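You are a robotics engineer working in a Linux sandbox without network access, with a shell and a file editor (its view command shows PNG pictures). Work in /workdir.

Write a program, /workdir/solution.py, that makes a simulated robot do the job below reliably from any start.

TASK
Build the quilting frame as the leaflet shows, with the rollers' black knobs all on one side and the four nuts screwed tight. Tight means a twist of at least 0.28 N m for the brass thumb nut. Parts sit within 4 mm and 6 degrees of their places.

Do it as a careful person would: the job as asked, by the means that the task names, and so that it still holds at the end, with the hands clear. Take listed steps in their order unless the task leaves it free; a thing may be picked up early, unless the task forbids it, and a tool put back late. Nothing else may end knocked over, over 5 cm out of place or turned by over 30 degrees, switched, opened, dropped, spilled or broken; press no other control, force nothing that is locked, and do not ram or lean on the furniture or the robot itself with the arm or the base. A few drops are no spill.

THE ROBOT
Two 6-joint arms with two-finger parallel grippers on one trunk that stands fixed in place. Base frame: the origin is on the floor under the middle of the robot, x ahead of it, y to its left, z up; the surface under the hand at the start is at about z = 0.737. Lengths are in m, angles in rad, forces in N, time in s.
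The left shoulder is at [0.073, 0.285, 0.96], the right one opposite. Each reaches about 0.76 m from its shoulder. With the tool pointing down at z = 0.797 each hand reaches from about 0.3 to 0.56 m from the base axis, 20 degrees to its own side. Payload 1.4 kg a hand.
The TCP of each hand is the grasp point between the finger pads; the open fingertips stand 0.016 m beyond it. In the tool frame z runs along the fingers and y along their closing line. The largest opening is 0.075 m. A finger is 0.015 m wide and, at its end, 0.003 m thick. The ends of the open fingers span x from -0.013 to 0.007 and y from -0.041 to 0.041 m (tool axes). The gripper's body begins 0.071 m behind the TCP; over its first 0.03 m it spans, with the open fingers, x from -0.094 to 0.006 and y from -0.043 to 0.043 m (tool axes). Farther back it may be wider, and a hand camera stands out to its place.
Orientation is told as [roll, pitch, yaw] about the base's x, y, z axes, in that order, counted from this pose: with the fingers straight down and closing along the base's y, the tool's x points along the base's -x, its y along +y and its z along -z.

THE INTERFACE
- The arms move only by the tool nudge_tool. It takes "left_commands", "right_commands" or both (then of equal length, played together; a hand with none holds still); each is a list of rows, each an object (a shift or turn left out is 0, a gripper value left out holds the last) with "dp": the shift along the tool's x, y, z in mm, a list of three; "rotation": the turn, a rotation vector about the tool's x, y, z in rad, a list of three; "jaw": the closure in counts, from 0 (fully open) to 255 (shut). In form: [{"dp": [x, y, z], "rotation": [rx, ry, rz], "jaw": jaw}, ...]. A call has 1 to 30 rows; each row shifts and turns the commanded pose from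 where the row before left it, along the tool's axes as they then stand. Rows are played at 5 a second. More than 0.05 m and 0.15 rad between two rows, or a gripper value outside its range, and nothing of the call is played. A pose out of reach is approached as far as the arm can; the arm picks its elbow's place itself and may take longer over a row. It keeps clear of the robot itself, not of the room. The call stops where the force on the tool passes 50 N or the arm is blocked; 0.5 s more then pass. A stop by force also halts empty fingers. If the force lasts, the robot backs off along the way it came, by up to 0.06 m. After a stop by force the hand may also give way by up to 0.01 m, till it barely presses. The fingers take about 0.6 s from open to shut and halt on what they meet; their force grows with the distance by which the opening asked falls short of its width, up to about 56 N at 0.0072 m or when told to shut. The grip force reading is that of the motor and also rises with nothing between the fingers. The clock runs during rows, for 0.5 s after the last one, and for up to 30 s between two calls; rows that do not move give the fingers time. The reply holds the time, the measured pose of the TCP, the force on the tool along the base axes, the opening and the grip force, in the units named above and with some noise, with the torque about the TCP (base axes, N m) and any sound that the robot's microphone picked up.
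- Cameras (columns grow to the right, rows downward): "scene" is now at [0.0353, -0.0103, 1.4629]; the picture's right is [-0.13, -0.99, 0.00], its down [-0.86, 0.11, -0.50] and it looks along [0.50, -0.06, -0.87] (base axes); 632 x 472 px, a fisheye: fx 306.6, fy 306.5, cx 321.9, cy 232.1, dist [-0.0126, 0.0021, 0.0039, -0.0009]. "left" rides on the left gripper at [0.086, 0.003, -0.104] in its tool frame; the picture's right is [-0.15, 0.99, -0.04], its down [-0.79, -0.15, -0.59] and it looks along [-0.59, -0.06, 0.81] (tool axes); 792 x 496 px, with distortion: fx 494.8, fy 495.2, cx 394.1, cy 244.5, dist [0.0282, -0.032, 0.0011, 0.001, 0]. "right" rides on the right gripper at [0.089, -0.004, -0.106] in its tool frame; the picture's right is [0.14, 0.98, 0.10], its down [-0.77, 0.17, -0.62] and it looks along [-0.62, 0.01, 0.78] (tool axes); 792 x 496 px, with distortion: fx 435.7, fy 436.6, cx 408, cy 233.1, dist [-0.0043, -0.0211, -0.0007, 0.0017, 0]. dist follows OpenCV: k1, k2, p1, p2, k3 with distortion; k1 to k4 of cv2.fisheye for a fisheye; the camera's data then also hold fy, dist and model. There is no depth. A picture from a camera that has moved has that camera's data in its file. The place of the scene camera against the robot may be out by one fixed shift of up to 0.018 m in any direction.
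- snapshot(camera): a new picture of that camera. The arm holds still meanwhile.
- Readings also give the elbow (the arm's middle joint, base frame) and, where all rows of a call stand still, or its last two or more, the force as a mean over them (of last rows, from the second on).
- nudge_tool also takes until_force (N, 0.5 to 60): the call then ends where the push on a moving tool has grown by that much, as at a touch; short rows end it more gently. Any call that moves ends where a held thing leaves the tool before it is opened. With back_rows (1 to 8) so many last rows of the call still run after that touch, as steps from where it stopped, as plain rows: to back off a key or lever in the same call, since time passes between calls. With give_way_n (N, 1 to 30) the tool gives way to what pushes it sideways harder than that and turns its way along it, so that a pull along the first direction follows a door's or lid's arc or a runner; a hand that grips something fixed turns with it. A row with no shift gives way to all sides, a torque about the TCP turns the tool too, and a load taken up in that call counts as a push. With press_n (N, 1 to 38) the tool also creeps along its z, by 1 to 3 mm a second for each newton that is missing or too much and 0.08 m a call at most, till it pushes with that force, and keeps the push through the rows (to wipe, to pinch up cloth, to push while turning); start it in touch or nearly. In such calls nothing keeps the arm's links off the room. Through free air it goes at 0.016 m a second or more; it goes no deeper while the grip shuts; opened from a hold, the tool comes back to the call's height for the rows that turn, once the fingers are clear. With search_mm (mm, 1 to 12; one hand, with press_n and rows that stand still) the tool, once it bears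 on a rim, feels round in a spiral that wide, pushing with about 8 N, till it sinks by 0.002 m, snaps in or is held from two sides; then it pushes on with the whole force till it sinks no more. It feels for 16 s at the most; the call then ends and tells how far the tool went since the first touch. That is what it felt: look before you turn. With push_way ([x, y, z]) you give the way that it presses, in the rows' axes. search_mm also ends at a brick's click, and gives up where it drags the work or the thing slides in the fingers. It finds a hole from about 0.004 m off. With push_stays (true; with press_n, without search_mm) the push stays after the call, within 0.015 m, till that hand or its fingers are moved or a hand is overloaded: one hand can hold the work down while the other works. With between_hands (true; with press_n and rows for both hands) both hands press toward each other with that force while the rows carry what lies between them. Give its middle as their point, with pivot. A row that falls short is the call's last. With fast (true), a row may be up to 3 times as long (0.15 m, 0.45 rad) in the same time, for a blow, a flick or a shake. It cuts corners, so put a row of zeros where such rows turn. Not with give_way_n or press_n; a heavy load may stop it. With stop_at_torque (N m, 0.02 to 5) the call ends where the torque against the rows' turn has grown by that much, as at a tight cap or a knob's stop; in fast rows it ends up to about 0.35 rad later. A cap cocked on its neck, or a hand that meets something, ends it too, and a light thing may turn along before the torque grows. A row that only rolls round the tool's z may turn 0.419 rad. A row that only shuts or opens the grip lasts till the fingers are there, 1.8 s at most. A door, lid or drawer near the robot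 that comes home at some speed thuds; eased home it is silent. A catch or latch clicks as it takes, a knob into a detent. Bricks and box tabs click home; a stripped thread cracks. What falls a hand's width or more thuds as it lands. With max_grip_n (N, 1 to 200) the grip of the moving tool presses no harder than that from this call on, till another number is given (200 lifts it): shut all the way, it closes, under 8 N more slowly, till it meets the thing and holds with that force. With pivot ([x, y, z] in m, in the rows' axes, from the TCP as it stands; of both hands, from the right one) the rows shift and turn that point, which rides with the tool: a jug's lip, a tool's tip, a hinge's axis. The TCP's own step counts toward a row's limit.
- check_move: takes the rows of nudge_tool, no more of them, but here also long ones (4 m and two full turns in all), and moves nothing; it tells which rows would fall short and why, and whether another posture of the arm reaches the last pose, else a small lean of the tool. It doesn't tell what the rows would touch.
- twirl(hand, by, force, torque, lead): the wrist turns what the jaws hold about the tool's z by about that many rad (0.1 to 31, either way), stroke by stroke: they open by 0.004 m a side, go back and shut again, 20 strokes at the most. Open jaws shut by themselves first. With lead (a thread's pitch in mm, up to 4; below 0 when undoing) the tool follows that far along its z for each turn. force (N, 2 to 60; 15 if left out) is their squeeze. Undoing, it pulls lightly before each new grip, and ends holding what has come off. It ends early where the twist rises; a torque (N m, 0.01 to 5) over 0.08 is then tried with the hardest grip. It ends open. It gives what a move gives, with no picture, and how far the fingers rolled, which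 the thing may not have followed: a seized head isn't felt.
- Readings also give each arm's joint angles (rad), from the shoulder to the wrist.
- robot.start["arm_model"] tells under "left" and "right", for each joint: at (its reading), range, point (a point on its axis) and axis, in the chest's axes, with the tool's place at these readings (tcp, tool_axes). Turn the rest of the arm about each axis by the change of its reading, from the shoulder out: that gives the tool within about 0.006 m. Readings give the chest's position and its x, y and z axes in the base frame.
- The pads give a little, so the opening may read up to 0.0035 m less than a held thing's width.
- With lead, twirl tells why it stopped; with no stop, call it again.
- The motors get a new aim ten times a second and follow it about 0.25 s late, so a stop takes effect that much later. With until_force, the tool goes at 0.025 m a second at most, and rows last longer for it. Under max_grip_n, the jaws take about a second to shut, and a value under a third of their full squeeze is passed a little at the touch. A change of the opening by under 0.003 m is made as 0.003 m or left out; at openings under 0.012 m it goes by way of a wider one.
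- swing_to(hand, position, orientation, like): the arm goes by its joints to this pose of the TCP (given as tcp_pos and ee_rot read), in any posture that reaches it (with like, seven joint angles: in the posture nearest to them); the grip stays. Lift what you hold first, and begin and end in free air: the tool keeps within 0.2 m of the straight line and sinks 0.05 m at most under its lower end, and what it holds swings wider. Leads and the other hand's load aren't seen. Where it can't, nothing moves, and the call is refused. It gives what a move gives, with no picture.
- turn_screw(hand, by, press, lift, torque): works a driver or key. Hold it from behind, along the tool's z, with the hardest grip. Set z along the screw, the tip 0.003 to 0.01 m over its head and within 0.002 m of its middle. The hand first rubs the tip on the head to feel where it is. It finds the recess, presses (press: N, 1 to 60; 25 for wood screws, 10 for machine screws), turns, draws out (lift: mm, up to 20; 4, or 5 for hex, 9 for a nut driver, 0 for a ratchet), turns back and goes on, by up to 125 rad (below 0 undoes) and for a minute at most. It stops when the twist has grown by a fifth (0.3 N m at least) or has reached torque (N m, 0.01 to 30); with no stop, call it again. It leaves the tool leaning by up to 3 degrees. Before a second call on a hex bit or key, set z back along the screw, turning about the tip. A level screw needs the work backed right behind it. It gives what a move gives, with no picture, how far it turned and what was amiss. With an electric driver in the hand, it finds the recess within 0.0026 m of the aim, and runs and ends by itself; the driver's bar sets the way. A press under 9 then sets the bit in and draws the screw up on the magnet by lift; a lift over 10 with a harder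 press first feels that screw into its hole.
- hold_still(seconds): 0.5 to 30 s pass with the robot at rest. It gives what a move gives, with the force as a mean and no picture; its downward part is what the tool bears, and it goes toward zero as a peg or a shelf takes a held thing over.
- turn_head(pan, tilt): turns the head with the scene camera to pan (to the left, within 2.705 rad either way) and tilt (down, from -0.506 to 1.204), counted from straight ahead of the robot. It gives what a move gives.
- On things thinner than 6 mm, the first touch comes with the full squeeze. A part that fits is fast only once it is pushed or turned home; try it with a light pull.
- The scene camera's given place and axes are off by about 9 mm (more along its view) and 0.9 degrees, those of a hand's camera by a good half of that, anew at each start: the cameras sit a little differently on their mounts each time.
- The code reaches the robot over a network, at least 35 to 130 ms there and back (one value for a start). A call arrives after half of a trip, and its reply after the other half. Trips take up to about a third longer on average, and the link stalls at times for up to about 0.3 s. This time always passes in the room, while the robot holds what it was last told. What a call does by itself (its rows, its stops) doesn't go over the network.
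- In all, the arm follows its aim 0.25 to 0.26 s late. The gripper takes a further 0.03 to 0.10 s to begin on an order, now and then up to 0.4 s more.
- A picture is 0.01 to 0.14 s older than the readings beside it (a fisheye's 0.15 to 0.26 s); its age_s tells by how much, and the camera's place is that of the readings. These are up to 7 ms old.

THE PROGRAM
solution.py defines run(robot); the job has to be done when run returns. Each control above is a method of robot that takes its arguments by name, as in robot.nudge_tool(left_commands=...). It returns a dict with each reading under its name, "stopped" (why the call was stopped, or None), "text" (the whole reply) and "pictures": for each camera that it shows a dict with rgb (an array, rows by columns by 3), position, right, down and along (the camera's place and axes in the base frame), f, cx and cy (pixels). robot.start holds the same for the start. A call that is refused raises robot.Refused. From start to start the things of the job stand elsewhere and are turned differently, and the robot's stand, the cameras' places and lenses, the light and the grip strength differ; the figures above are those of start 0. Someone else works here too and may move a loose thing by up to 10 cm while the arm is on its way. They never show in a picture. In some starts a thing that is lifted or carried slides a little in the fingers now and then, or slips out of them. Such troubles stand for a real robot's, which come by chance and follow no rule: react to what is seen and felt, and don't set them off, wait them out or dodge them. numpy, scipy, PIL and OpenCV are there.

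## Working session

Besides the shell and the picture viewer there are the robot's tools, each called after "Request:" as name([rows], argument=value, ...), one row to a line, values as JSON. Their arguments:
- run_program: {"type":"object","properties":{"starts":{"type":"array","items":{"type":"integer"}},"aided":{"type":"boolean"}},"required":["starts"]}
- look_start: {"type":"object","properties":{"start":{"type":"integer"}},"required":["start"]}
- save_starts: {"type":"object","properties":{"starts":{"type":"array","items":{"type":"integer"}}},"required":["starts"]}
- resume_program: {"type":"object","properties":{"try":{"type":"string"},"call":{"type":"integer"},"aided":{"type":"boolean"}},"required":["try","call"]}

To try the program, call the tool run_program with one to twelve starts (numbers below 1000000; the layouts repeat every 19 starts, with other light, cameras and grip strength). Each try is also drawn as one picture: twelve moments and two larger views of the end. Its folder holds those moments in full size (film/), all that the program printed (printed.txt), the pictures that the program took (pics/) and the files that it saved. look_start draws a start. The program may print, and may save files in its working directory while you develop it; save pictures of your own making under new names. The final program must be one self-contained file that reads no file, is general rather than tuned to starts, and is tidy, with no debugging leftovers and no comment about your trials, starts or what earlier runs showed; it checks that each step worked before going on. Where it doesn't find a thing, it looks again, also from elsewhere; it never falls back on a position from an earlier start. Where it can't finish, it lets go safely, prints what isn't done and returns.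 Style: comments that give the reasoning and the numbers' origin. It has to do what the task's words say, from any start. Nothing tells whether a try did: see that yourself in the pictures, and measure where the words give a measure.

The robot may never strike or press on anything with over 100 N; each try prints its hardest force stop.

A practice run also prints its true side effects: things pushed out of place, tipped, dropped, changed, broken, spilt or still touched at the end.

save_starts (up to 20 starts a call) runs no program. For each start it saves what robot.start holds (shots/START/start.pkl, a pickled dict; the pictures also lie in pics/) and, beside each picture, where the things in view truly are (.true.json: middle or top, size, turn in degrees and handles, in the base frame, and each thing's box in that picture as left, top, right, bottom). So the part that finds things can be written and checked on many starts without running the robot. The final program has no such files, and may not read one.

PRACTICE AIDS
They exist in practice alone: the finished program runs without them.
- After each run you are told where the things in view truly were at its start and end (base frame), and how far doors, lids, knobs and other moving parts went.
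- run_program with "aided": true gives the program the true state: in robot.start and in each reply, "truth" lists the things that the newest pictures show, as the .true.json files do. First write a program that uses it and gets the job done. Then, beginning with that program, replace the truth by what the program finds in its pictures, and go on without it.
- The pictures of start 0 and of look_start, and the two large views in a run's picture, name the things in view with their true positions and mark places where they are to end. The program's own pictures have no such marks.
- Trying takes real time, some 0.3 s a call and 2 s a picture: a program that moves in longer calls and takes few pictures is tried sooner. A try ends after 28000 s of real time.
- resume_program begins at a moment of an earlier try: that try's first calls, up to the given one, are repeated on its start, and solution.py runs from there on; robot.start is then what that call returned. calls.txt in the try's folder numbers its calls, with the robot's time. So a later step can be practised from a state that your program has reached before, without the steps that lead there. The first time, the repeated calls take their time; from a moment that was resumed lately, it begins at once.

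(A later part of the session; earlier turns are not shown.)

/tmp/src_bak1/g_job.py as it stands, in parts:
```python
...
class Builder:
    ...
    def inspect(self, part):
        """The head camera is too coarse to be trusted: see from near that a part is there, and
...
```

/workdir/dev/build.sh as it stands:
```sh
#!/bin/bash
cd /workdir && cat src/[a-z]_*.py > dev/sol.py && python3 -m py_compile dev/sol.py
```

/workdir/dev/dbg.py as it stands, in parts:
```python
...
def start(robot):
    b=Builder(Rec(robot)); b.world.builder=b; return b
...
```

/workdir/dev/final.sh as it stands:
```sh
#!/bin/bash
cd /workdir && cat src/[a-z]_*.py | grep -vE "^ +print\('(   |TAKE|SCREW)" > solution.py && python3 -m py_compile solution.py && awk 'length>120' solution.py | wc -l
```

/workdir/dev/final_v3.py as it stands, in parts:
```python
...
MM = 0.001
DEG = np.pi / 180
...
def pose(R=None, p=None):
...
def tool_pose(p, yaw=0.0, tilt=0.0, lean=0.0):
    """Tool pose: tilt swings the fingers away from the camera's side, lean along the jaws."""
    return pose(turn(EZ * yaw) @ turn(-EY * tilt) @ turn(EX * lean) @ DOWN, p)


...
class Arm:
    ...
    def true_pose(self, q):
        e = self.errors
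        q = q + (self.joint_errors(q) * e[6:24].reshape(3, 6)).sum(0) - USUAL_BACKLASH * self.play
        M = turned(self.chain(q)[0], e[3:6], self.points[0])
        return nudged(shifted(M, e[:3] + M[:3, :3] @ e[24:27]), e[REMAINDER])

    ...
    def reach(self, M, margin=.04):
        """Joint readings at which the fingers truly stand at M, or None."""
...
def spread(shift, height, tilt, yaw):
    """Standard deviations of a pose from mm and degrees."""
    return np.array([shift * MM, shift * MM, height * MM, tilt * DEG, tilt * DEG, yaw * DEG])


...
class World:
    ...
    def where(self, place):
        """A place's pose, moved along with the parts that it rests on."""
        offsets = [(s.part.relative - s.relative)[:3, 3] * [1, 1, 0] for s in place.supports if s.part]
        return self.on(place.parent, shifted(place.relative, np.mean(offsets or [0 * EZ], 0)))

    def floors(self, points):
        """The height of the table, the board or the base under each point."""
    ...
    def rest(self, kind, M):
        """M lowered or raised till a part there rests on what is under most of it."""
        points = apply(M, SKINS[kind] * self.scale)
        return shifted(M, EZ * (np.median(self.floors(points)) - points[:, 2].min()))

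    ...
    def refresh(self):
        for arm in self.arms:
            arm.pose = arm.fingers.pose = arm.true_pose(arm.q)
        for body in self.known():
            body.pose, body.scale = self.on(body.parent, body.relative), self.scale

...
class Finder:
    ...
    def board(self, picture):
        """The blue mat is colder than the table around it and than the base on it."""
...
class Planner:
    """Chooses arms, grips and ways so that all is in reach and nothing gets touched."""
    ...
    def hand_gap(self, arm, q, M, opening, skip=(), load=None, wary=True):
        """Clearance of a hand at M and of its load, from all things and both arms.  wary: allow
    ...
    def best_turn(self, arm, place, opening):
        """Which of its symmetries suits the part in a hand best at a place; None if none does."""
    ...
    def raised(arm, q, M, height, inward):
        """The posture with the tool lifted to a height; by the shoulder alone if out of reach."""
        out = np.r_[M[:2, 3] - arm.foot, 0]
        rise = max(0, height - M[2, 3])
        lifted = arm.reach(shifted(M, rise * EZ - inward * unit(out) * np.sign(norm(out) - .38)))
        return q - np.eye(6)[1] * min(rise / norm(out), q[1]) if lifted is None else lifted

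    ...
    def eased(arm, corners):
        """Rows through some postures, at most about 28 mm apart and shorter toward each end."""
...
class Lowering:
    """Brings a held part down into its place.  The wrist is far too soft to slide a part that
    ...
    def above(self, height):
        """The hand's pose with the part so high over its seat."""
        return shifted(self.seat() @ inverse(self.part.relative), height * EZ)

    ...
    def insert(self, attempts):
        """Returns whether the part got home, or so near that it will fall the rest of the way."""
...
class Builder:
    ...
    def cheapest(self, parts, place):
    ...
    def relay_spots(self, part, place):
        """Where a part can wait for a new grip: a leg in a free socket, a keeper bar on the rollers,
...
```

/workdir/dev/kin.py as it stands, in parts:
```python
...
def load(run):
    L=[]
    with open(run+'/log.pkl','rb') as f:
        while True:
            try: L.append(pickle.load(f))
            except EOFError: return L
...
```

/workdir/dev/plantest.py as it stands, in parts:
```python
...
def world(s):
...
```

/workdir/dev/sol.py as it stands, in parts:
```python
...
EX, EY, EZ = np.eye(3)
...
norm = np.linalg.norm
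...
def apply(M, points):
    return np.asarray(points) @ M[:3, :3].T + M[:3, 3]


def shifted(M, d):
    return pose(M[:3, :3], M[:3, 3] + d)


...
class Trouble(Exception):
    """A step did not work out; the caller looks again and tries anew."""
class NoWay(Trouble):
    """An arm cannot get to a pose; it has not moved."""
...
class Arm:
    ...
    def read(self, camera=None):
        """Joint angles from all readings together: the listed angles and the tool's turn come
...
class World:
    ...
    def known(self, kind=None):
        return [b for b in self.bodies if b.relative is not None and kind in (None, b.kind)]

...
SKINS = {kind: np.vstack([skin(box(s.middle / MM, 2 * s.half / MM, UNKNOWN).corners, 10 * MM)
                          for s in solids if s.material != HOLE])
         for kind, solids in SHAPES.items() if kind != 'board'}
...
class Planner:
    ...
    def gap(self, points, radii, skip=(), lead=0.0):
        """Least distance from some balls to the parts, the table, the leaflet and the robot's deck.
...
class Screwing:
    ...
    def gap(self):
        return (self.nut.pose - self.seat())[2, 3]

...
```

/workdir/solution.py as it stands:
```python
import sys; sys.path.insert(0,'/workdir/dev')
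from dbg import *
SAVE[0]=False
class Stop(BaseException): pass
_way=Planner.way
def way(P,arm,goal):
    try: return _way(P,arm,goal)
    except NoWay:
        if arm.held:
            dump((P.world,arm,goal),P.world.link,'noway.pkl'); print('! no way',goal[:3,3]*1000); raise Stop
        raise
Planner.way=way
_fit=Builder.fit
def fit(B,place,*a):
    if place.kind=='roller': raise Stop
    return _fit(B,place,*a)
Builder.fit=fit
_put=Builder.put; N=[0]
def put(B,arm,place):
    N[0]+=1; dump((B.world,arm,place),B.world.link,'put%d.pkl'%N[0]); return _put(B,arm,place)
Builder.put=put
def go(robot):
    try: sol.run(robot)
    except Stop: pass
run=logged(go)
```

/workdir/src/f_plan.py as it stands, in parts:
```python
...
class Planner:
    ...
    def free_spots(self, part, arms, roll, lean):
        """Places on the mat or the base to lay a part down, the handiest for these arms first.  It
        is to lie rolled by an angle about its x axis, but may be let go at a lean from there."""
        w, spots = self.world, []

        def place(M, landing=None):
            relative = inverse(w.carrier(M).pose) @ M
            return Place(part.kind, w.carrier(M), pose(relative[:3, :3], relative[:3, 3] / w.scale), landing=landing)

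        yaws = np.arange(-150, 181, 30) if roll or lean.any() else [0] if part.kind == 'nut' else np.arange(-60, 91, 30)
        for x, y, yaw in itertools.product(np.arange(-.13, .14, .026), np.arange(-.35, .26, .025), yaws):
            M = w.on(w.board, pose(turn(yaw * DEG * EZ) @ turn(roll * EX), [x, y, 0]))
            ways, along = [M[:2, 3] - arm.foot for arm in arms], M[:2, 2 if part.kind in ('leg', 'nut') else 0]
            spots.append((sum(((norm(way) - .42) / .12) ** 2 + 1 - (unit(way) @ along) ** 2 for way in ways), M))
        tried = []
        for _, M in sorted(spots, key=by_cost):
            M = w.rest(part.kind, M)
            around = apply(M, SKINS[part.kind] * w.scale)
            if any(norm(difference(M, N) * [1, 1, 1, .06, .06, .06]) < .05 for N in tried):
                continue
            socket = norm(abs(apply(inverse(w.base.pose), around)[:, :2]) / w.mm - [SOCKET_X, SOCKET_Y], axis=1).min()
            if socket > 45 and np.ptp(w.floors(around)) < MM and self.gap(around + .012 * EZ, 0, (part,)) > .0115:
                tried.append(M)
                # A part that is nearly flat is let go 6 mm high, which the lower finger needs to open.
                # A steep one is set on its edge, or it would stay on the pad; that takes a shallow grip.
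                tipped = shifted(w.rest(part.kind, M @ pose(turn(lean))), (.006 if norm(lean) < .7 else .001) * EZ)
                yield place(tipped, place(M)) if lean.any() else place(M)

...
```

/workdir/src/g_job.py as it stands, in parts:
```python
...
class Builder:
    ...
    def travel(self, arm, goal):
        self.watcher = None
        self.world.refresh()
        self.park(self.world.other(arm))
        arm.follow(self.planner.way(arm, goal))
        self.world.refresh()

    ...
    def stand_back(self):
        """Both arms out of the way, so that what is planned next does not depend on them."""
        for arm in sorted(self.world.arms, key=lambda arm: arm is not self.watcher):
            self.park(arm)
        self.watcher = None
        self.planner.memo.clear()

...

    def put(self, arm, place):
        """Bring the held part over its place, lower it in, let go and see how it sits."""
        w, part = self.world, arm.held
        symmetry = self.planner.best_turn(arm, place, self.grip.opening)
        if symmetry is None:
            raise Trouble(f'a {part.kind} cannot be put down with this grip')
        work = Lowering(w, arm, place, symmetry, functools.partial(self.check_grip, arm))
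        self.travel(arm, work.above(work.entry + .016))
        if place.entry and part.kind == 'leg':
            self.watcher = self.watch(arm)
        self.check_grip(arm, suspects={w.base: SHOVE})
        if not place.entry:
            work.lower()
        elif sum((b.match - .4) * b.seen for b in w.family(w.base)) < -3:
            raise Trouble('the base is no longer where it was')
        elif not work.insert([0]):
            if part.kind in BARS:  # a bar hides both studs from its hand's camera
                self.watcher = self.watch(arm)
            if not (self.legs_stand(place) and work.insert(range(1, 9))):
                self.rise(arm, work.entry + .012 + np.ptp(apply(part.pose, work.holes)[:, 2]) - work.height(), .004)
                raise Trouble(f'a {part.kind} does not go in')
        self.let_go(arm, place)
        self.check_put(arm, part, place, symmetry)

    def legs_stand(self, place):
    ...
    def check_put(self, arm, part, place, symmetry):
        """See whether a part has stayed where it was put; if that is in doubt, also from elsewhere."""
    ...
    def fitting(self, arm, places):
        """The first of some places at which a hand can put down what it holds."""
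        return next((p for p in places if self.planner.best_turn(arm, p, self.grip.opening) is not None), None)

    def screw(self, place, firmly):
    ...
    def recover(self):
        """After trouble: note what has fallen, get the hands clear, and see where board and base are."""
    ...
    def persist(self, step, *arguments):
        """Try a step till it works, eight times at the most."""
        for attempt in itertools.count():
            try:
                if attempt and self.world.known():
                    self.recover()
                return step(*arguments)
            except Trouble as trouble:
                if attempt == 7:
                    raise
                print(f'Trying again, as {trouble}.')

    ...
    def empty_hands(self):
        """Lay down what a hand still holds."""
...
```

```bash
cd /workdir; cp dev/final_v3.py solution.py; timeout 550 python3 - <<'EOF'
import sys; sys.path.insert(0,'/workdir/dev')
from dbg import *
import sol_v2, inspect, textwrap
ns=dict(vars(sol)); exec(textwrap.dedent(inspect.getsource(sol_v2.Planner.way)),ns); old=ns['way']
np.set_printoptions(precision=3)
for n in (7,8):
    w,arm,target=pickle.load(open('/workdir/runs/050_start404/put%d.pkl'%n,'rb')); B=w.builder; P=B.planner; rail=arm.held
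    print('dump',n,arm.name,arm.q,rail.pose[2,:3])
    t=time.process_time(); spots=[target]+B.relay_spots(rail,B.places[5]); shown=False; print(len(spots),time.process_time()-t)
    for i,place in enumerate(spots):
        S=P.best_turn(arm,place,B.grip.opening); M=w.where(place)
        if S is None: continue
        print(i,M[:3,3],round(np.arctan2(M[1,0],M[0,0])/DEG),round(M[2,2],2),end=' ')
        work=Lowering(w,arm,place,S,None); goal=work.above(work.entry+.016); q=arm.reach(goal,.02); ok=True
        for f in (old,Planner.way):
            try: print(len(f(P,arm,goal)),end=' ')
            except NoWay as e: print('none',end=' '); ok=False
        if q is None: print(); continue
        print(q,[round(1000*P.hand_gap(arm,x,arm.true_pose(x),arm.opening,load=rail)) for x in (arm.q,q)])
        if not ok and not shown:
            shown=True
            ends=[arm.q,q]; poses=[arm.true_pose(x) for x in ends]
            for height, inward in itertools.product((0, .1, .14, .18, .22, .27, .33), (0, .07)):
                tops=[P.raised(arm, x, M, w.board.pose[2, 3] + height, inward * bool(height)) for x,M in zip(ends,poses)]
                print('   ',height,inward,[round(1000*min(P.hand_gap(arm,x,arm.true_pose(x),arm.opening,load=rail) for x in P.eased(arm,st))) for st in ([ends[0],tops[0]],tops,[tops[1],ends[1]])],[arm.true_pose(x)[:3,3] for x in tops])
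EOF
```

```text
dump 7 left [ 0.536  0.379  2.236  0.102  1.013 -0.906] [-0.006 -1.     0.01 ]
97 7.040492644
0 [0.532 0.011 0.792] 56 0.93 68 68 [ 0.803  0.839  2.077 -0.915  2.422  1.656] [18, 17]
14 [0.532 0.011 0.792] 56 0.93 68 68 [ 0.803  0.839  2.078 -0.915  2.422  1.656] [18, 17]
18 [ 0.554 -0.038  0.792] 56 0.93 48 48 [ 0.847  0.933  1.816 -0.724  2.462  1.688] [18, 16]
25 [0.491 0.159 0.762] -4 -0.0 37 37 [ 0.402  0.465  2.137 -0.124  1.762  0.223] [18, 16]
31 [ 0.556 -0.014  0.781] -4 -0.0 26 26 [0.677 0.885 1.272 0.38  1.918 0.459] [18, 16]
33 [ 0.551 -0.087  0.781] -4 -0.0 28 28 [0.787 1.113 0.824 0.634 1.975 0.559] [18, 16]
37 [0.541 0.156 0.762] -4 -0.0 37 37 [ 0.363  0.6    1.905 -0.032  1.739  0.191] [18, 10]
49 [0.493 0.183 0.768] -4 0.0 36 36 [ 0.332  0.428  2.159 -0.112  1.712  0.157] [18, 15]
52 [0.543 0.18  0.768] -4 0.0 36 36 [ 0.301  0.568  1.925 -0.021  1.694  0.132] [18, 22]
53 [0.593 0.176 0.768] -4 0.0 36 36 [0.277 0.717 1.659 0.093 1.679 0.112] [18, 17]
55 [0.557 0.01  0.788] -4 0.0 29 29 [0.632 0.822 1.361 0.345 1.883 0.411] [18, 20]
61 [ 0.581 -0.016  0.788] -64 0.0 35 34 [ 0.47   1.015  0.995  0.563  1.174 -0.596] [18, 8]
64 [ 0.553 -0.062  0.788] -4 0.0 26 26 [0.749 1.013 0.992 0.555 1.945 0.515] [18, 22]
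73 [0.493 0.183 0.768] -3 0.0 37 37 [ 0.341  0.426  2.172 -0.133  1.735  0.182] [18, 17]
76 [0.543 0.18  0.768] -3 0.0 36 36 [ 0.308  0.565  1.939 -0.043  1.715  0.156] [18, 22]
77 [0.593 0.176 0.768] -3 0.0 36 36 [0.283 0.712 1.676 0.069 1.7   0.135] [18, 15]
79 [0.557 0.01  0.788] -3 0.0 29 29 [0.639 0.82  1.371 0.333 1.907 0.434] [18, 21]
81 [ 0.529 -0.037  0.788] -63 0.0 18 18 [ 0.555  0.831  1.352  0.34   1.226 -0.491] [18, 2]
85 [ 0.581 -0.016  0.788] -63 0.0 34 34 [ 0.471  0.993  1.046  0.512  1.18  -0.568] [18, 7]
88 [ 0.553 -0.062  0.788] -3 0.0 27 27 [0.755 1.011 1.001 0.547 1.969 0.539] [18, 22]
dump 8 left [ 0.539  0.445  2.113  0.256  0.977 -1.091] [-0.001 -1.    -0.005]
97 7.088501781000005
0 [0.532 0.011 0.792] 56 0.93 71 71 [ 0.805  0.831  2.084 -0.909  2.409  1.669] [19, 16]
14 [0.532 0.011 0.792] 56 0.93 71 71 [ 0.805  0.831  2.084 -0.909  2.409  1.669] [19, 16]
18 [ 0.554 -0.038  0.792] 56 0.93 50 50 [ 0.849  0.925  1.823 -0.719  2.449  1.7  ] [19, 17]
25 [0.491 0.159 0.762] -4 0.0 39 39 [ 0.407  0.465  2.127 -0.101  1.765  0.236] [19, 16]
32 [ 0.556 -0.014  0.781] -4 0.0 29 29 [0.681 0.891 1.253 0.405 1.917 0.473] [19, 16]
33 [ 0.551 -0.086  0.781] -4 0.0 31 31 [0.79  1.127 0.791 0.667 1.973 0.573] [19, 16]
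37 [0.541 0.156 0.762] -4 0.0 39 40 [ 0.368  0.601  1.893 -0.01   1.743  0.204] [19, 9]
49 [0.493 0.183 0.768] -4 0.0 38 38 [ 0.341  0.426  2.161 -0.109  1.725  0.181] [19, 16]
51 [0.543 0.18  0.768] -4 0.0 38 38 [ 0.309  0.566  1.926 -0.019  1.707  0.155] [19, 22]
53 [0.593 0.177 0.768] -4 0.0 38 38 [0.284 0.715 1.661 0.094 1.692 0.135] [19, 16]
56 [0.557 0.01  0.788] -4 0.0 32 32 [0.64  0.823 1.357 0.353 1.895 0.435] [19, 21]
57 [ 0.529 -0.037  0.788] -64 0.0 17 22 [ 0.559  0.84   1.327  0.372  1.228 -0.496] [19, 3]
61 [ 0.581 -0.016  0.788] -64 0.0 33 33 [ 0.475  1.006  1.013  0.548  1.184 -0.573] [19, 8]
64 [ 0.553 -0.062  0.788] -4 0.0 29 29 [0.756 1.017 0.984 0.567 1.956 0.54 ] [19, 22]
73 [0.493 0.183 0.768] -4 -0.0 38 38 [ 0.343  0.429  2.151 -0.094  1.73   0.183] [19, 16]
75 [0.543 0.18  0.768] -4 -0.0 38 38 [ 0.311  0.57   1.916 -0.003  1.711  0.157] [19, 22]
77 [0.593 0.177 0.768] -4 -0.0 38 38 [0.286 0.719 1.649 0.11  1.697 0.137] [19, 16]
80 [0.557 0.01  0.788] -4 -0.0 32 32 [0.64  0.83  1.34  0.372 1.896 0.437] [19, 21]
81 [ 0.529 -0.037  0.788] -64 -0.0 17 27 [ 0.563  0.842  1.321  0.38   1.238 -0.495] [19, 4]
85 [ 0.581 -0.016  0.788] -64 -0.0 33 33 [ 0.478  1.008  1.006  0.556  1.194 -0.572] [19, 8]
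88 [ 0.553 -0.062  0.788] -4 -0.0 29 29 [0.756 1.028 0.959 0.591 1.956 0.543] [19, 22]
```

```bash
cd /workdir; for f in runs/0[2-5]*/printed.txt; do n=$(grep "^Trying\|^Giving" $f | uniq -c | awk '$1>=3' | cut -c1-110); [ -n "$n" ] && echo "$f: $n | $(grep -c '^The frame' $f)"; done; sed -n 1,135p src/g_job.py
```

```text
runs/023_start126/printed.txt:       3 Trying again, as a keeper does not go in.
      7 Trying again, as no way to get a nut to its place. | 0
runs/023_start128/printed.txt:       7 Trying again, as no way to get a nut to its place. | 0
runs/023_start131/printed.txt:      10 Trying again, as a leg does not go in. | 0
runs/028_start73/printed.txt:       7 Trying again, as a rail is no longer where it was. | 0
runs/029_start118/printed.txt:       6 Trying again, as a rail does not sit right. | 0
runs/029_start133/printed.txt:       6 Trying again, as the left arm stopped: out of reach. | 0
runs/029_start139/printed.txt:       3 Trying again, as a nut does not sit right.
      3 Trying again, as a nut does not sit right. | 0
runs/029_start141/printed.txt:       4 Trying again, as no nut is to be seen. | 0
runs/029_start142/printed.txt:       5 Trying again, as a keeper is not where it was expected. | 1
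runs/029_start143/printed.txt:       7 Trying again, as the right arm stopped: out of reach. | 0
runs/029_start144/printed.txt:       6 Trying again, as the left arm stopped: out of reach. | 0
runs/031_start118/printed.txt:       7 Trying again, as a rail is no longer where it was. | 0
runs/032_start118/printed.txt:       6 Trying again, as there is no way to get a leg to its place. | 0
runs/042_start395/printed.txt:       3 Trying again, as a rail is not where it was put. | 0
runs/042_start400/printed.txt:       3 Trying again, as there is no way to get a rail to its place. | 0
runs/043_start395/printed.txt:       6 Trying again, as a keeper does not go in. | 0
runs/048_start404/printed.txt:       7 Trying again, as no free way for the left arm. | 0
def frame_places(base):
    """The leaflet's steps.  Within a step the far places come first: the hand then never has
    to reach over what it has built."""
    def place(kind, x, y, z, entry, supports=(), yaw=0.0):
        return Place(kind, base, flat(np.array([x, y, z]) * MM, yaw), entry, supports)

    sides, rail_top = (SOCKET_Y, -SOCKET_Y), LEG_BODY + RAIL_HEIGHT
    legs = [place('leg', x, y, 0, TENON) for x in (SOCKET_X, -SOCKET_X) for y in sides]
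    rails = [place('rail', 0, y, LEG_BODY + RAIL_HEIGHT / 2, STUD, legs[i::2]) for i, y in enumerate(sides)]
    rollers = [place('roller', k * NOTCH_PITCH, 0, rail_top - NOTCH_DEPTH + AXLE / 2, 19, rails, -np.pi / 2)
               for k in (1, 0, -1)]
    keepers = [place('keeper', 0, y, rail_top + KEEPER_HEIGHT / 2, STUD - RAIL_HEIGHT, legs[i::2])
               for i, y in enumerate(sides)]
    nuts = [place('nut', *leg.relative[:2, 3] / MM, LEG_BODY + STUD + NUT_HEIGHT / 2 - NUT_ENTRY, NUT_ENTRY, [leg])
            for leg in legs]
    return legs + rails + rollers + keepers + nuts


def holder_places(board):
    """Where the legs and the rollers wait."""
    rack = [[k * RACK_PITCH, RACK_Y, RACK_HEIGHT] for k in np.arange(-1.5, 2)]
    cradle = [[CRADLE_X, CRADLE_Y + k * CRADLE_PITCH, CRADLE_AXIS] for k in (-1, 0, 1)]
    return [Place(kind, board, flat(np.array(point) * MM))
            for kind, points in (('leg', rack), ('roller', cradle)) for point in points]


# How many degrees short of lying upright, or on its side, a part may be let go and still fall
# that way: some 12 to 20 less than its section's tipping angle.
SHORT_OF_FLAT = dict(keeper=[46], rail=[22, 32], nut=[45, 10])
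TWIST = .4  # N m: the 0.28 that is asked, and enough to spare for the reading's error


class Lowering:
    """Brings a held part down into its place.  The wrist is far too soft to slide a part that
    bears on a rim, so after a miss the part is lifted and aimed anew."""
    HOVER = .003  # over a rim: heights are known to about 1 mm, and corrections err by as much

    def __init__(self, world, arm, place, symmetry, look):
        self.world, self.arm, self.part, self.look = world, arm, arm.held, look
        self.place, self.symmetry, self.entry = place, symmetry, place.entry * world.mm
        self.end = -EZ * TENON * world.mm * (place.kind == 'leg')  # the point that has to fit
        self.holes = np.outer([-1, 1], EX) * SOCKET_X * world.mm * (place.kind in BARS and place.entry > 0)
        self.rim, self.first_held = self.entry, self.part.relative

    def seat(self):
        return self.world.where(self.place) @ self.symmetry

    def above(self, height):
        """The hand's pose with the part so high over its seat."""
        return shifted(self.seat() @ inverse(self.part.relative), height * EZ)

    def height(self):
        """Over the seat; of a bar at the higher hole, as one hole may take and the other miss."""
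        M = self.arm.true_pose(self.arm.q) @ self.part.relative
        return (apply(M, self.holes) - apply(self.seat(), self.holes))[:, 2].max()

    def swing(self):
        """How the part's end moves for each radian of the shoulder."""
        return self.arm.jacobian(self.arm.q, apply(self.part.relative, self.end))[:3, 1]

    def aim(self, aside):
        """Hover where the shoulder alone will bring the end to the middle of its opening."""
        yaw = dict(leg=15, nut=200).get(self.part.kind, 6)
        for _ in range(3):
            self.look()
            before, slant = self.arm.q, self.swing() / self.swing()[2]
            goal = shifted(self.above(self.rim), aside + self.HOVER * slant)
            self.arm.settle(goal, apply(self.part.relative, self.end), (.5, .5, 1.3, 20, 20, yaw), 5, slant)
            if self.arm.q is before:
                break

    def dip(self, height):
        """Down by the shoulder alone: friction keeps the other joints exactly where they are,
        whereas a straight move strays by a millimetre or two."""
        step = np.eye(6)[1] * (height - self.height()) / self.swing()[2]
        self.arm.follow([self.arm.q + step / 2, self.arm.q + step], 0 * EZ)
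        print('      dip', round(self.height() * 1000, 1))

    def lower(self):
        """Straight down in stages, till the part stays behind."""
        while True:
            goal = max(self.height() - .009, -.003)
            self.arm.move(self.above(goal), .004, -EZ * bool(self.entry))
            print('      lower', round(goal * 1000, 1), round(self.height() * 1000, 1))
            if goal == -.003 or self.height() > goal + .005:
                return

    def wiggle(self, radius, push):
        """A push with a small spiral and some twisting slips a part off a rounded edge."""
        M, path = self.above(self.height()), []
        for i, share in enumerate([*np.linspace(0, 1, 21), .6, .2, 0]):
            offset = share * radius * turn(i * np.pi / 4 * EZ)[:, 0]
            twist = share * 10 * radius * np.sin(i * 1.2) * EZ
            path.append(self.arm.reach(shifted(turned(M, twist, self.seat()[:3, 3]), offset), .01))
        self.arm.follow([q for q in path if q is not None] or [self.arm.q], -push * EZ)
        print('      wiggled', round(self.height() * 1000, 1))

    def insert(self, attempts):
        """Returns whether the part got home, or so near that it will fall the rest of the way."""
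        home = np.clip(self.entry / 4, .002, .005) + .002 * self.holes.any()
        for attempt in attempts:
            if self.rim < self.entry:  # it is in, but binds
                self.wiggle(.004, 4)
            else:
                # A picture can be a millimetre out, so later tries go round the aim.
                aside = turn(2.4 * attempt * EZ)[:, 0] * (attempt > 1) * (.5 + attempt / 10) * MM
                self.arm.move(self.above(self.rim + self.HOVER + MM), .004, 0 * EZ if attempt else None)
                self.aim(aside)
                self.dip(self.rim - .005)
                if self.height() > max(self.rim - .004, home):
                    self.wiggle(.004, 3)
            if self.height() < min(self.rim, self.entry - .003):
                self.lower()
            self.look(loaded=True)
            print('      seen', round(self.height() * 1000, 1))
            if self.height() < home:
                return True
            self.rim = self.height() if self.height() < self.entry - .004 else max(self.height(), self.entry)
            self.world.loosen(self.world.base, spread(.5, 0, 0, .2))
            if norm(difference(self.part.relative, self.first_held)[3:]) > 12 * DEG:
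                break  # it has swung between the pads so far that the hand's way must be planned anew
        return False


class Screwing:
    """Turns a nut with the fingers: the hand swings round the stud, opens and swings back.
    The robot's own twirl would need the hand upright, which the far studs do not allow."""

    def __init__(self, world, planner, place):
        self.world, self.planner, self.place, self.nut = world, planner, place, place.part
        self.arm, self.tilt, self.first, self.last = planner.strokes(self.nut, self.seat())
        self.middle = self.yaw = (self.first + self.last) / 2
        self.unseen = np.inf  # how far the nut has been turned since the last picture

    def seat(self):
```

```bash
cd /workdir; grep -n "def lowering\|def hover\|troubles" src/g_job.py; python3 - <<'EOF'
p='/workdir/src/g_job.py'; s=open(p).read()
def sub(a,b):
    global s
    assert s.count(a)==1,(s.count(a),a); s=s.replace(a,b)
sub('''    def height(self):
        """Over the seat;''','''    def start(self):
        """The hand's pose at the end of its way here, clear of the rim."""
        return self.above(self.entry + .016)

    def height(self):
        """Over the seat;''')
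sub('''    def put(self, arm, place):
        """Bring the held part over its place, lower it in, let go and see how it sits."""
        w, part = self.world, arm.held
        symmetry = self.planner.best_turn(arm, place, self.grip.opening)
        if symmetry is None:
            raise Trouble(f'a {part.kind} cannot be put down with this grip')
        work = Lowering(w, arm, place, symmetry, functools.partial(self.check_grip, arm))
        self.travel(arm, work.above(work.entry + .016))
''','''    def lowering(self, arm, place):
        symmetry = self.planner.best_turn(arm, place, self.grip.opening)
        if symmetry is None:
            raise NoWay(f'a {arm.held.kind} cannot be put down with this grip')
        return Lowering(self.world, arm, place, symmetry, functools.partial(self.check_grip, arm))

    def put(self, arm, place):
        """Bring the held part over its place, lower it in, let go and see how it sits."""
        w, part, work = self.world, arm.held, self.lowering(arm, place)
        self.travel(arm, work.start())
''')
sub("self.check_put(arm, part, place, symmetry)\n","self.check_put(arm, part, place, work.symmetry)\n")
sub('''        """The first of some places at which a hand can put down what it holds."""
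        return next((p for p in places if self.planner.best_turn(arm, p, self.grip.opening) is not None), None)
''','''        """The first of some places that suits a hand's grip and that it has a free way to, or None."""
        self.stand_back()
        for place in places:
            with contextlib.suppress(NoWay):
                self.planner.way(arm, self.lowering(arm, place).start())
                return place
        return None
''')
sub('''        """Try a step till it works, eight times at the most."""
        for attempt in itertools.count():
            try:
                if attempt and self.world.known():
                    self.recover()
                return step(*arguments)
            except Trouble as trouble:
                if attempt == 7:
                    raise
''','''        """Try a step till it works, eight times at the most.  The same trouble three times running
        is no chance, so the step then starts afresh with empty hands."""
        troubles = []
        while True:
            try:
                if troubles and self.world.known():
                    self.recover()
                    if troubles[-3:] == troubles[-1:] * 3:
                        self.empty_hands()
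                return step(*arguments)
            except Trouble as trouble:
                troubles.append(str(trouble))
                if len(troubles) == 8:
                    raise
''')
open(p,'w').write(s)
EOF
dev/build.sh; timeout 500 python3 - <<'EOF'
import sys; sys.path.insert(0,'/workdir/dev')
from dbg import *
np.set_printoptions(precision=3)
w,arm,target=pickle.load(open('/workdir/runs/050_start404/put7.pkl','rb')); B=w.builder; P=B.planner; rail=arm.held
spots=B.relay_spots(rail,B.places[5])
t=time.process_time(); print('final place:',B.fitting(arm,[B.places[5]])); s=B.fitting(arm,spots); print('first spot',spots.index(s),w.where(s)[:3,3],'%.1fs'%(time.process_time()-t))
# the routes to that spot
goal=B.lowering(arm,s).start(); ends=[arm.q,arm.reach(goal,.02)]; poses=[arm.true_pose(x) for x in ends]
for height, inward in itertools.product((0, .1, .14, .18, .22, .27, .33), (0, .07)):
    tops=[P.raised(arm, x, M, w.board.pose[2, 3] + height, inward * bool(height)) for x,M in zip(ends,poses)]
    print('   ',height,inward,[round(1000*min(P.hand_gap(arm,x,arm.true_pose(x),arm.opening,load=rail) for x in P.eased(arm,st))) for st in ([ends[0],tops[0]],tops,[tops[1],ends[1]])])
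# with that spot's way barred
_way=Planner.way
def way(P,a,g):
    if norm((g-goal)[:3,3])<.005: raise NoWay('barred')
    return _way(P,a,g)
Planner.way=way
s=B.fitting(arm,spots); print('next spot',spots.index(s),w.where(s)[:3,3])
EOF
```

```text
final place: None
first spot 13 [0.532 0.011 0.792] 3.3s
    0 0 [18, -15, 17]
    0 0.07 [18, -15, 17]
    0.1 0 [25, -5, -5]
    0.1 0.07 [20, -6, -5]
    0.14 0 [23, 7, -5]
    0.14 0.07 [20, -6, -5]
    0.18 0 [22, 40, -5]
    0.18 0.07 [20, 26, -5]
    0.22 0 [21, 40, -5]
    0.22 0.07 [20, 40, -5]
    0.27 0 [20, 40, -4]
    0.27 0.07 [19, 40, -4]
    0.33 0 [20, 40, -2]
    0.33 0.07 [19, 40, -5]
next spot 17 [ 0.554 -0.038  0.792]
```

```bash
cd /workdir; timeout 500 python3 - <<'EOF'
import sys; sys.path.insert(0,'/workdir/dev')
from dbg import *
np.set_printoptions(precision=3)
for n in (7,9):
    w,arm,target=pickle.load(open('/workdir/runs/050_start404/put%d.pkl'%n,'rb')); B=w.builder; P=B.planner; rail=arm.held
    print('dump',n)
    for i,place in enumerate([target]+B.relay_spots(rail,B.places[5])[:48]):
        S=P.best_turn(arm,place,B.grip.opening)
        if S is None: continue
        M=Lowering(w,arm,place,S,None).above(0); q=arm.reach(M)
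        print(i,w.where(place)[:3,3],[round(1000*P.hand_gap(arm,q,shifted(M,h*EZ),B.grip.opening)) for h in (0,.012,.03,.05,.07,.09,.11,.13,.16)])
EOF
```

```text
dump 7
0 [0.532 0.011 0.792] [0, 12, 23, 24, 28, 35, 40, 40, 40]
14 [0.532 0.011 0.792] [0, 12, 23, 24, 28, 35, 40, 40, 40]
18 [ 0.554 -0.038  0.792] [-2, 10, 28, 38, 39, 40, 40, 40, 40]
25 [0.491 0.159 0.762] [8, 13, 18, 25, 32, 36, 39, 40, 40]
31 [ 0.556 -0.014  0.781] [8, 20, 38, 40, 40, 40, 40, 40, 40]
33 [ 0.551 -0.087  0.781] [8, 20, 29, 31, 37, 40, 40, 40, 40]
37 [0.541 0.156 0.762] [7, 9, 10, 14, 21, 28, 36, 40, 40]
dump 9
0 [ 0.489 -0.276  0.773] [0, 12, 13, 17, 21, 23, 33, 40, 40]
1 [ 0.489 -0.276  0.773] [0, 12, 13, 17, 21, 23, 33, 40, 40]
12 [ 0.553 -0.063  0.792] [0, 12, 30, 40, 40, 40, 40, 40, 40]
13 [ 0.531 -0.013  0.792] [0, 12, 30, 40, 40, 40, 40, 40, 40]
25 [ 0.489 -0.276  0.762] [0, 12, 28, 40, 40, 40, 40, 40, 40]
27 [ 0.467 -0.226  0.762] [0, 12, 30, 40, 40, 40, 40, 40, 40]
29 [ 0.517 -0.229  0.762] [0, 12, 26, 31, 31, 34, 40, 40, 40]
31 [ 0.539 -0.279  0.762] [0, 12, 25, 40, 40, 40, 40, 40, 40]
33 [ 0.567 -0.233  0.762] [0, 12, 15, 20, 26, 26, 34, 40, 40]
40 [ 0.389 -0.27   0.762] [0, 12, 29, 40, 40, 40, 40, 40, 40]
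43 [ 0.556 -0.015  0.781] [0, 12, 30, 40, 40, 40, 40, 40, 40]
```

```bash
cd /workdir; timeout 500 python3 - <<'EOF'
import sys; sys.path.insert(0,'/workdir/dev')
from dbg import *
np.set_printoptions(precision=3)
w,arm,target=pickle.load(open('/workdir/runs/050_start404/put7.pkl','rb')); B=w.builder; P=B.planner; rail=arm.held
goal=B.lowering(arm,target).start(); q=arm.reach(goal,.02); M=arm.true_pose(q)
for height in (.18,.33):
    top=P.raised(arm,q,M,w.board.pose[2,3]+height,0)
    for x in P.eased(arm,[q,top]):
        N=arm.true_pose(x); pts=apply(N@rail.relative,SKINS['rail']*w.scale)
        near=min(((P.gap(pts,0,[o for o in w.known() if o is not b]),b.kind,w.bodies.index(b)) for b in w.known() if b is not rail))
        print(height,N[:3,3],'hand %.0f'%(1000*P.hand_gap(arm,x,N,arm.opening)),'with load %.0f'%(1000*P.hand_gap(arm,x,N,arm.opening,load=rail)),near[1:])
EOF
```

```text
0.18 [ 0.504 -0.003  0.82 ] hand 17 with load 11 ('rail', 6)
0.18 [ 0.506 -0.004  0.836] hand 21 with load -5 ('rail', 6)
0.18 [ 0.507 -0.006  0.86 ] hand 24 with load -5 ('rail', 6)
0.18 [ 0.507 -0.006  0.886] hand 34 with load 3 ('rail', 6)
0.18 [ 0.506 -0.004  0.91 ] hand 40 with load 27 ('rail', 6)
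0.18 [ 0.504 -0.003  0.926] hand 40 with load 40 ('base', 1)
0.18 [ 0.504 -0.002  0.932] hand 40 with load 40 ('base', 1)
0.33 [ 0.505 -0.003  0.817] hand 17 with load 14 ('rail', 6)
0.33 [ 0.507 -0.005  0.824] hand 18 with load 7 ('rail', 6)
0.33 [ 0.51  -0.009  0.837] hand 18 with load -2 ('rail', 6)
0.33 [ 0.515 -0.013  0.854] hand 19 with load -2 ('rail', 6)
0.33 [ 0.519 -0.017  0.875] hand 24 with load 1 ('rail', 6)
0.33 [ 0.522 -0.02   0.9  ] hand 37 with load 22 ('rail', 6)
0.33 [ 0.524 -0.022  0.928] hand 40 with load 40 ('base', 1)
0.33 [ 0.524 -0.022  0.957] hand 40 with load 40 ('base', 1)
0.33 [ 0.523 -0.021  0.985] hand 40 with load 40 ('base', 1)
0.33 [ 0.52  -0.018  1.012] hand 40 with load 40 ('base', 1)
0.33 [ 0.515 -0.014  1.036] hand 40 with load 40 ('base', 1)
0.33 [ 0.511 -0.009  1.056] hand 40 with load 40 ('base', 1)
0.33 [ 0.507 -0.006  1.07 ] hand 40 with load 40 ('base', 1)
0.33 [ 0.505 -0.003  1.079] hand 40 with load 40 ('base', 1)
0.33 [ 0.504 -0.002  1.082] hand 40 with load 40 ('base', 1)
```

```bash
cd /workdir; python3 - <<'EOF'
p='/workdir/src/f_plan.py'; s=open(p).read()
a='''            if socket > 45 and np.ptp(w.floors(around)) < MM and self.gap(around + .012 * EZ, 0, (part,)) > .0115:
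'''
b='''            # The part comes from above, so a spot must be free up to the frame's full height.
            gaps = (self.gap(around + height * EZ, 0, (part,)) for height in (.012, .04, .07, .1))
            if socket > 45 and np.ptp(w.floors(around)) < MM and all(gap > .0115 for gap in gaps):
'''
assert s.count(a)==1; open(p,'w').write(s.replace(a,b))
EOF
dev/build.sh; timeout 500 python3 - <<'EOF'
import sys; sys.path.insert(0,'/workdir/dev')
from dbg import *
np.set_printoptions(precision=3)
w,arm,target=pickle.load(open('/workdir/runs/050_start404/put7.pkl','rb')); B=w.builder; P=B.planner; rail=arm.held
t=time.process_time(); spots=B.relay_spots(rail,B.places[5]); print(len(spots),'%.1fs'%(time.process_time()-t))
for i,s in enumerate(spots[:48]):
    try: path=P.way(arm,B.lowering(arm,s).start())
    except NoWay as e:
        if 'grip' not in str(e): print(i,e)
        continue
    print(i,w.where(s)[:3,3],round(w.where(s)[2,2],2),len(path),'least gap %.0f'%(1000*min(P.hand_gap(arm,x,arm.true_pose(x),arm.opening,load=rail) for x in path)))
# plan from where the rail lay
arm.held=None; w.put(rail,w.board,w.rest('rail',rail.pose),spread(1,1,1,1)); arm.q=arm.reach(tool_pose([.25,.5,.99],.8)); w.refresh(); P.memo.clear()
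t=time.process_time(); a,g,spot,part=B.cheapest([rail],B.places[5]); print('plan',a.name,w.where(spot)[:3,3],w.where(spot)[2,2],'%.0fs'%(time.process_time()-t))
EOF
dev/final.sh; cp solution.py dev/final_v4.py; diff dev/final_v3.py dev/final_v4.py; python3 -m pyflakes solution.py 2>&1 | head
```

```text
96 7.3s
13 [ 0.531 -0.013  0.792] 0.93 62 least gap 16
24 [0.491 0.159 0.762] -0.0 37 least gap 16
30 [ 0.556 -0.014  0.781] -0.0 26 least gap 16
32 [ 0.551 -0.087  0.781] -0.0 28 least gap 16
36 [0.541 0.156 0.762] -0.0 37 least gap 10
plan left [ 0.531 -0.013  0.792] 0.9271838545667879 68s
0
1869c1869,1871
<             if socket > 45 and np.ptp(w.floors(around)) < MM and self.gap(around + .012 * EZ, 0, (part,)) > .0115:
---
>             # The part comes from above, so a spot must be free up to the frame's full height.
>             gaps = (self.gap(around + height * EZ, 0, (part,)) for height in (.012, .04, .07, .1))
>             if socket > 45 and np.ptp(w.floors(around)) < MM and all(gap > .0115 for gap in gaps):
2087a2090,2093
>     def start(self):
>         """The hand's pose at the end of its way here, clear of the rim."""
>         return self.above(self.entry + .016)
> 
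2574,2576c2580
<     def put(self, arm, place):
<         """Bring the held part over its place, lower it in, let go and see how it sits."""
<         w, part = self.world, arm.held
---
>     def lowering(self, arm, place):
2579,2581c2583,2589
<             raise Trouble(f'a {part.kind} cannot be put down with this grip')
<         work = Lowering(w, arm, place, symmetry, functools.partial(self.check_grip, arm))
<         self.travel(arm, work.above(work.entry + .016))
---
>             raise NoWay(f'a {arm.held.kind} cannot be put down with this grip')
>         return Lowering(self.world, arm, place, symmetry, functools.partial(self.check_grip, arm))
> 
>     def put(self, arm, place):
>         """Bring the held part over its place, lower it in, let go and see how it sits."""
>         w, part, work = self.world, arm.held, self.lowering(arm, place)
>         self.travel(arm, work.start())
2596c2604
<         self.check_put(arm, part, place, symmetry)
---
>         self.check_put(arm, part, place, work.symmetry)
2683,2684c2691,2697
<         """The first of some places at which a hand can put down what it holds."""
<         return next((p for p in places if self.planner.best_turn(arm, p, self.grip.opening) is not None), None)
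---
>         """The first of some places that suits a hand's grip and that it has a free way to, or None."""
>         self.stand_back()
>         for place in places:
>             with contextlib.suppress(NoWay):
>                 self.planner.way(arm, self.lowering(arm, place).start())
>                 return place
>         return None
2765,2766c2778,2781
<         """Try a step till it works, eight times at the most."""
<         for attempt in itertools.count():
---
>         """Try a step till it works, eight times at the most.  The same trouble three times running
>         is no chance, so the step then starts afresh with empty hands."""
>         troubles = []
>         while True:
2768c2783
<                 if attempt and self.world.known():
---
>                 if troubles and self.world.known():
2769a2785,2786
>                     if troubles[-3:] == troubles[-1:] * 3:
>                         self.empty_hands()
2772c2789,2790
<                 if attempt == 7:
---
>                 troubles.append(str(trouble))
>                 if len(troubles) == 8:
python3.13: No module named pyflakes
```

```bash
cd /workdir; cmp solution.py dev/final_v4.py && echo "solution.py is v4"; python3 -c "import runpy; print('run' in runpy.run_path('solution.py'))"; grep -n "print(" solution.py; grep -niE "#.*(start [0-9]|trial|earlier run|run [0-9]|debug|todo)" solution.py; sed -n 1,20p solution.py
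```

```text
solution.py is v4
True
2792:                print(f'Trying again, as {trouble}.')
2800:            print(f'Going on with a rail not laid ready, as {trouble}.')
2832:        print(f'Giving up, as {trouble}.')
2837:        print(f'The hands may not be clear of the work, as {trouble}.')
2839:    print('Not done: ' + ', '.join(left) + '.' if left else 'The frame is built and its four nuts are tight.')
"""Builds the table frame for mini quilts: legs, rails, rollers, keeper bars, thumb nuts.

The arms' readings are centimetres and degrees off, while the parts fit with about a millimetre
of play.  So every picture is matched against a model of the kit, and one Kalman filter keeps
the parts' poses together with the errors of the arms and cameras.  The last millimetre of each
fit is found by touch, and each step is checked in a picture before the next begins.
"""
import contextlib
import functools
import itertools
import operator

import cv2
import numpy as np
from scipy.ndimage import gaussian_filter1d
from scipy.spatial import ConvexHull
from scipy.spatial.transform import Rotation

# ------------------------------------------------------------------------------------------
# Poses
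```

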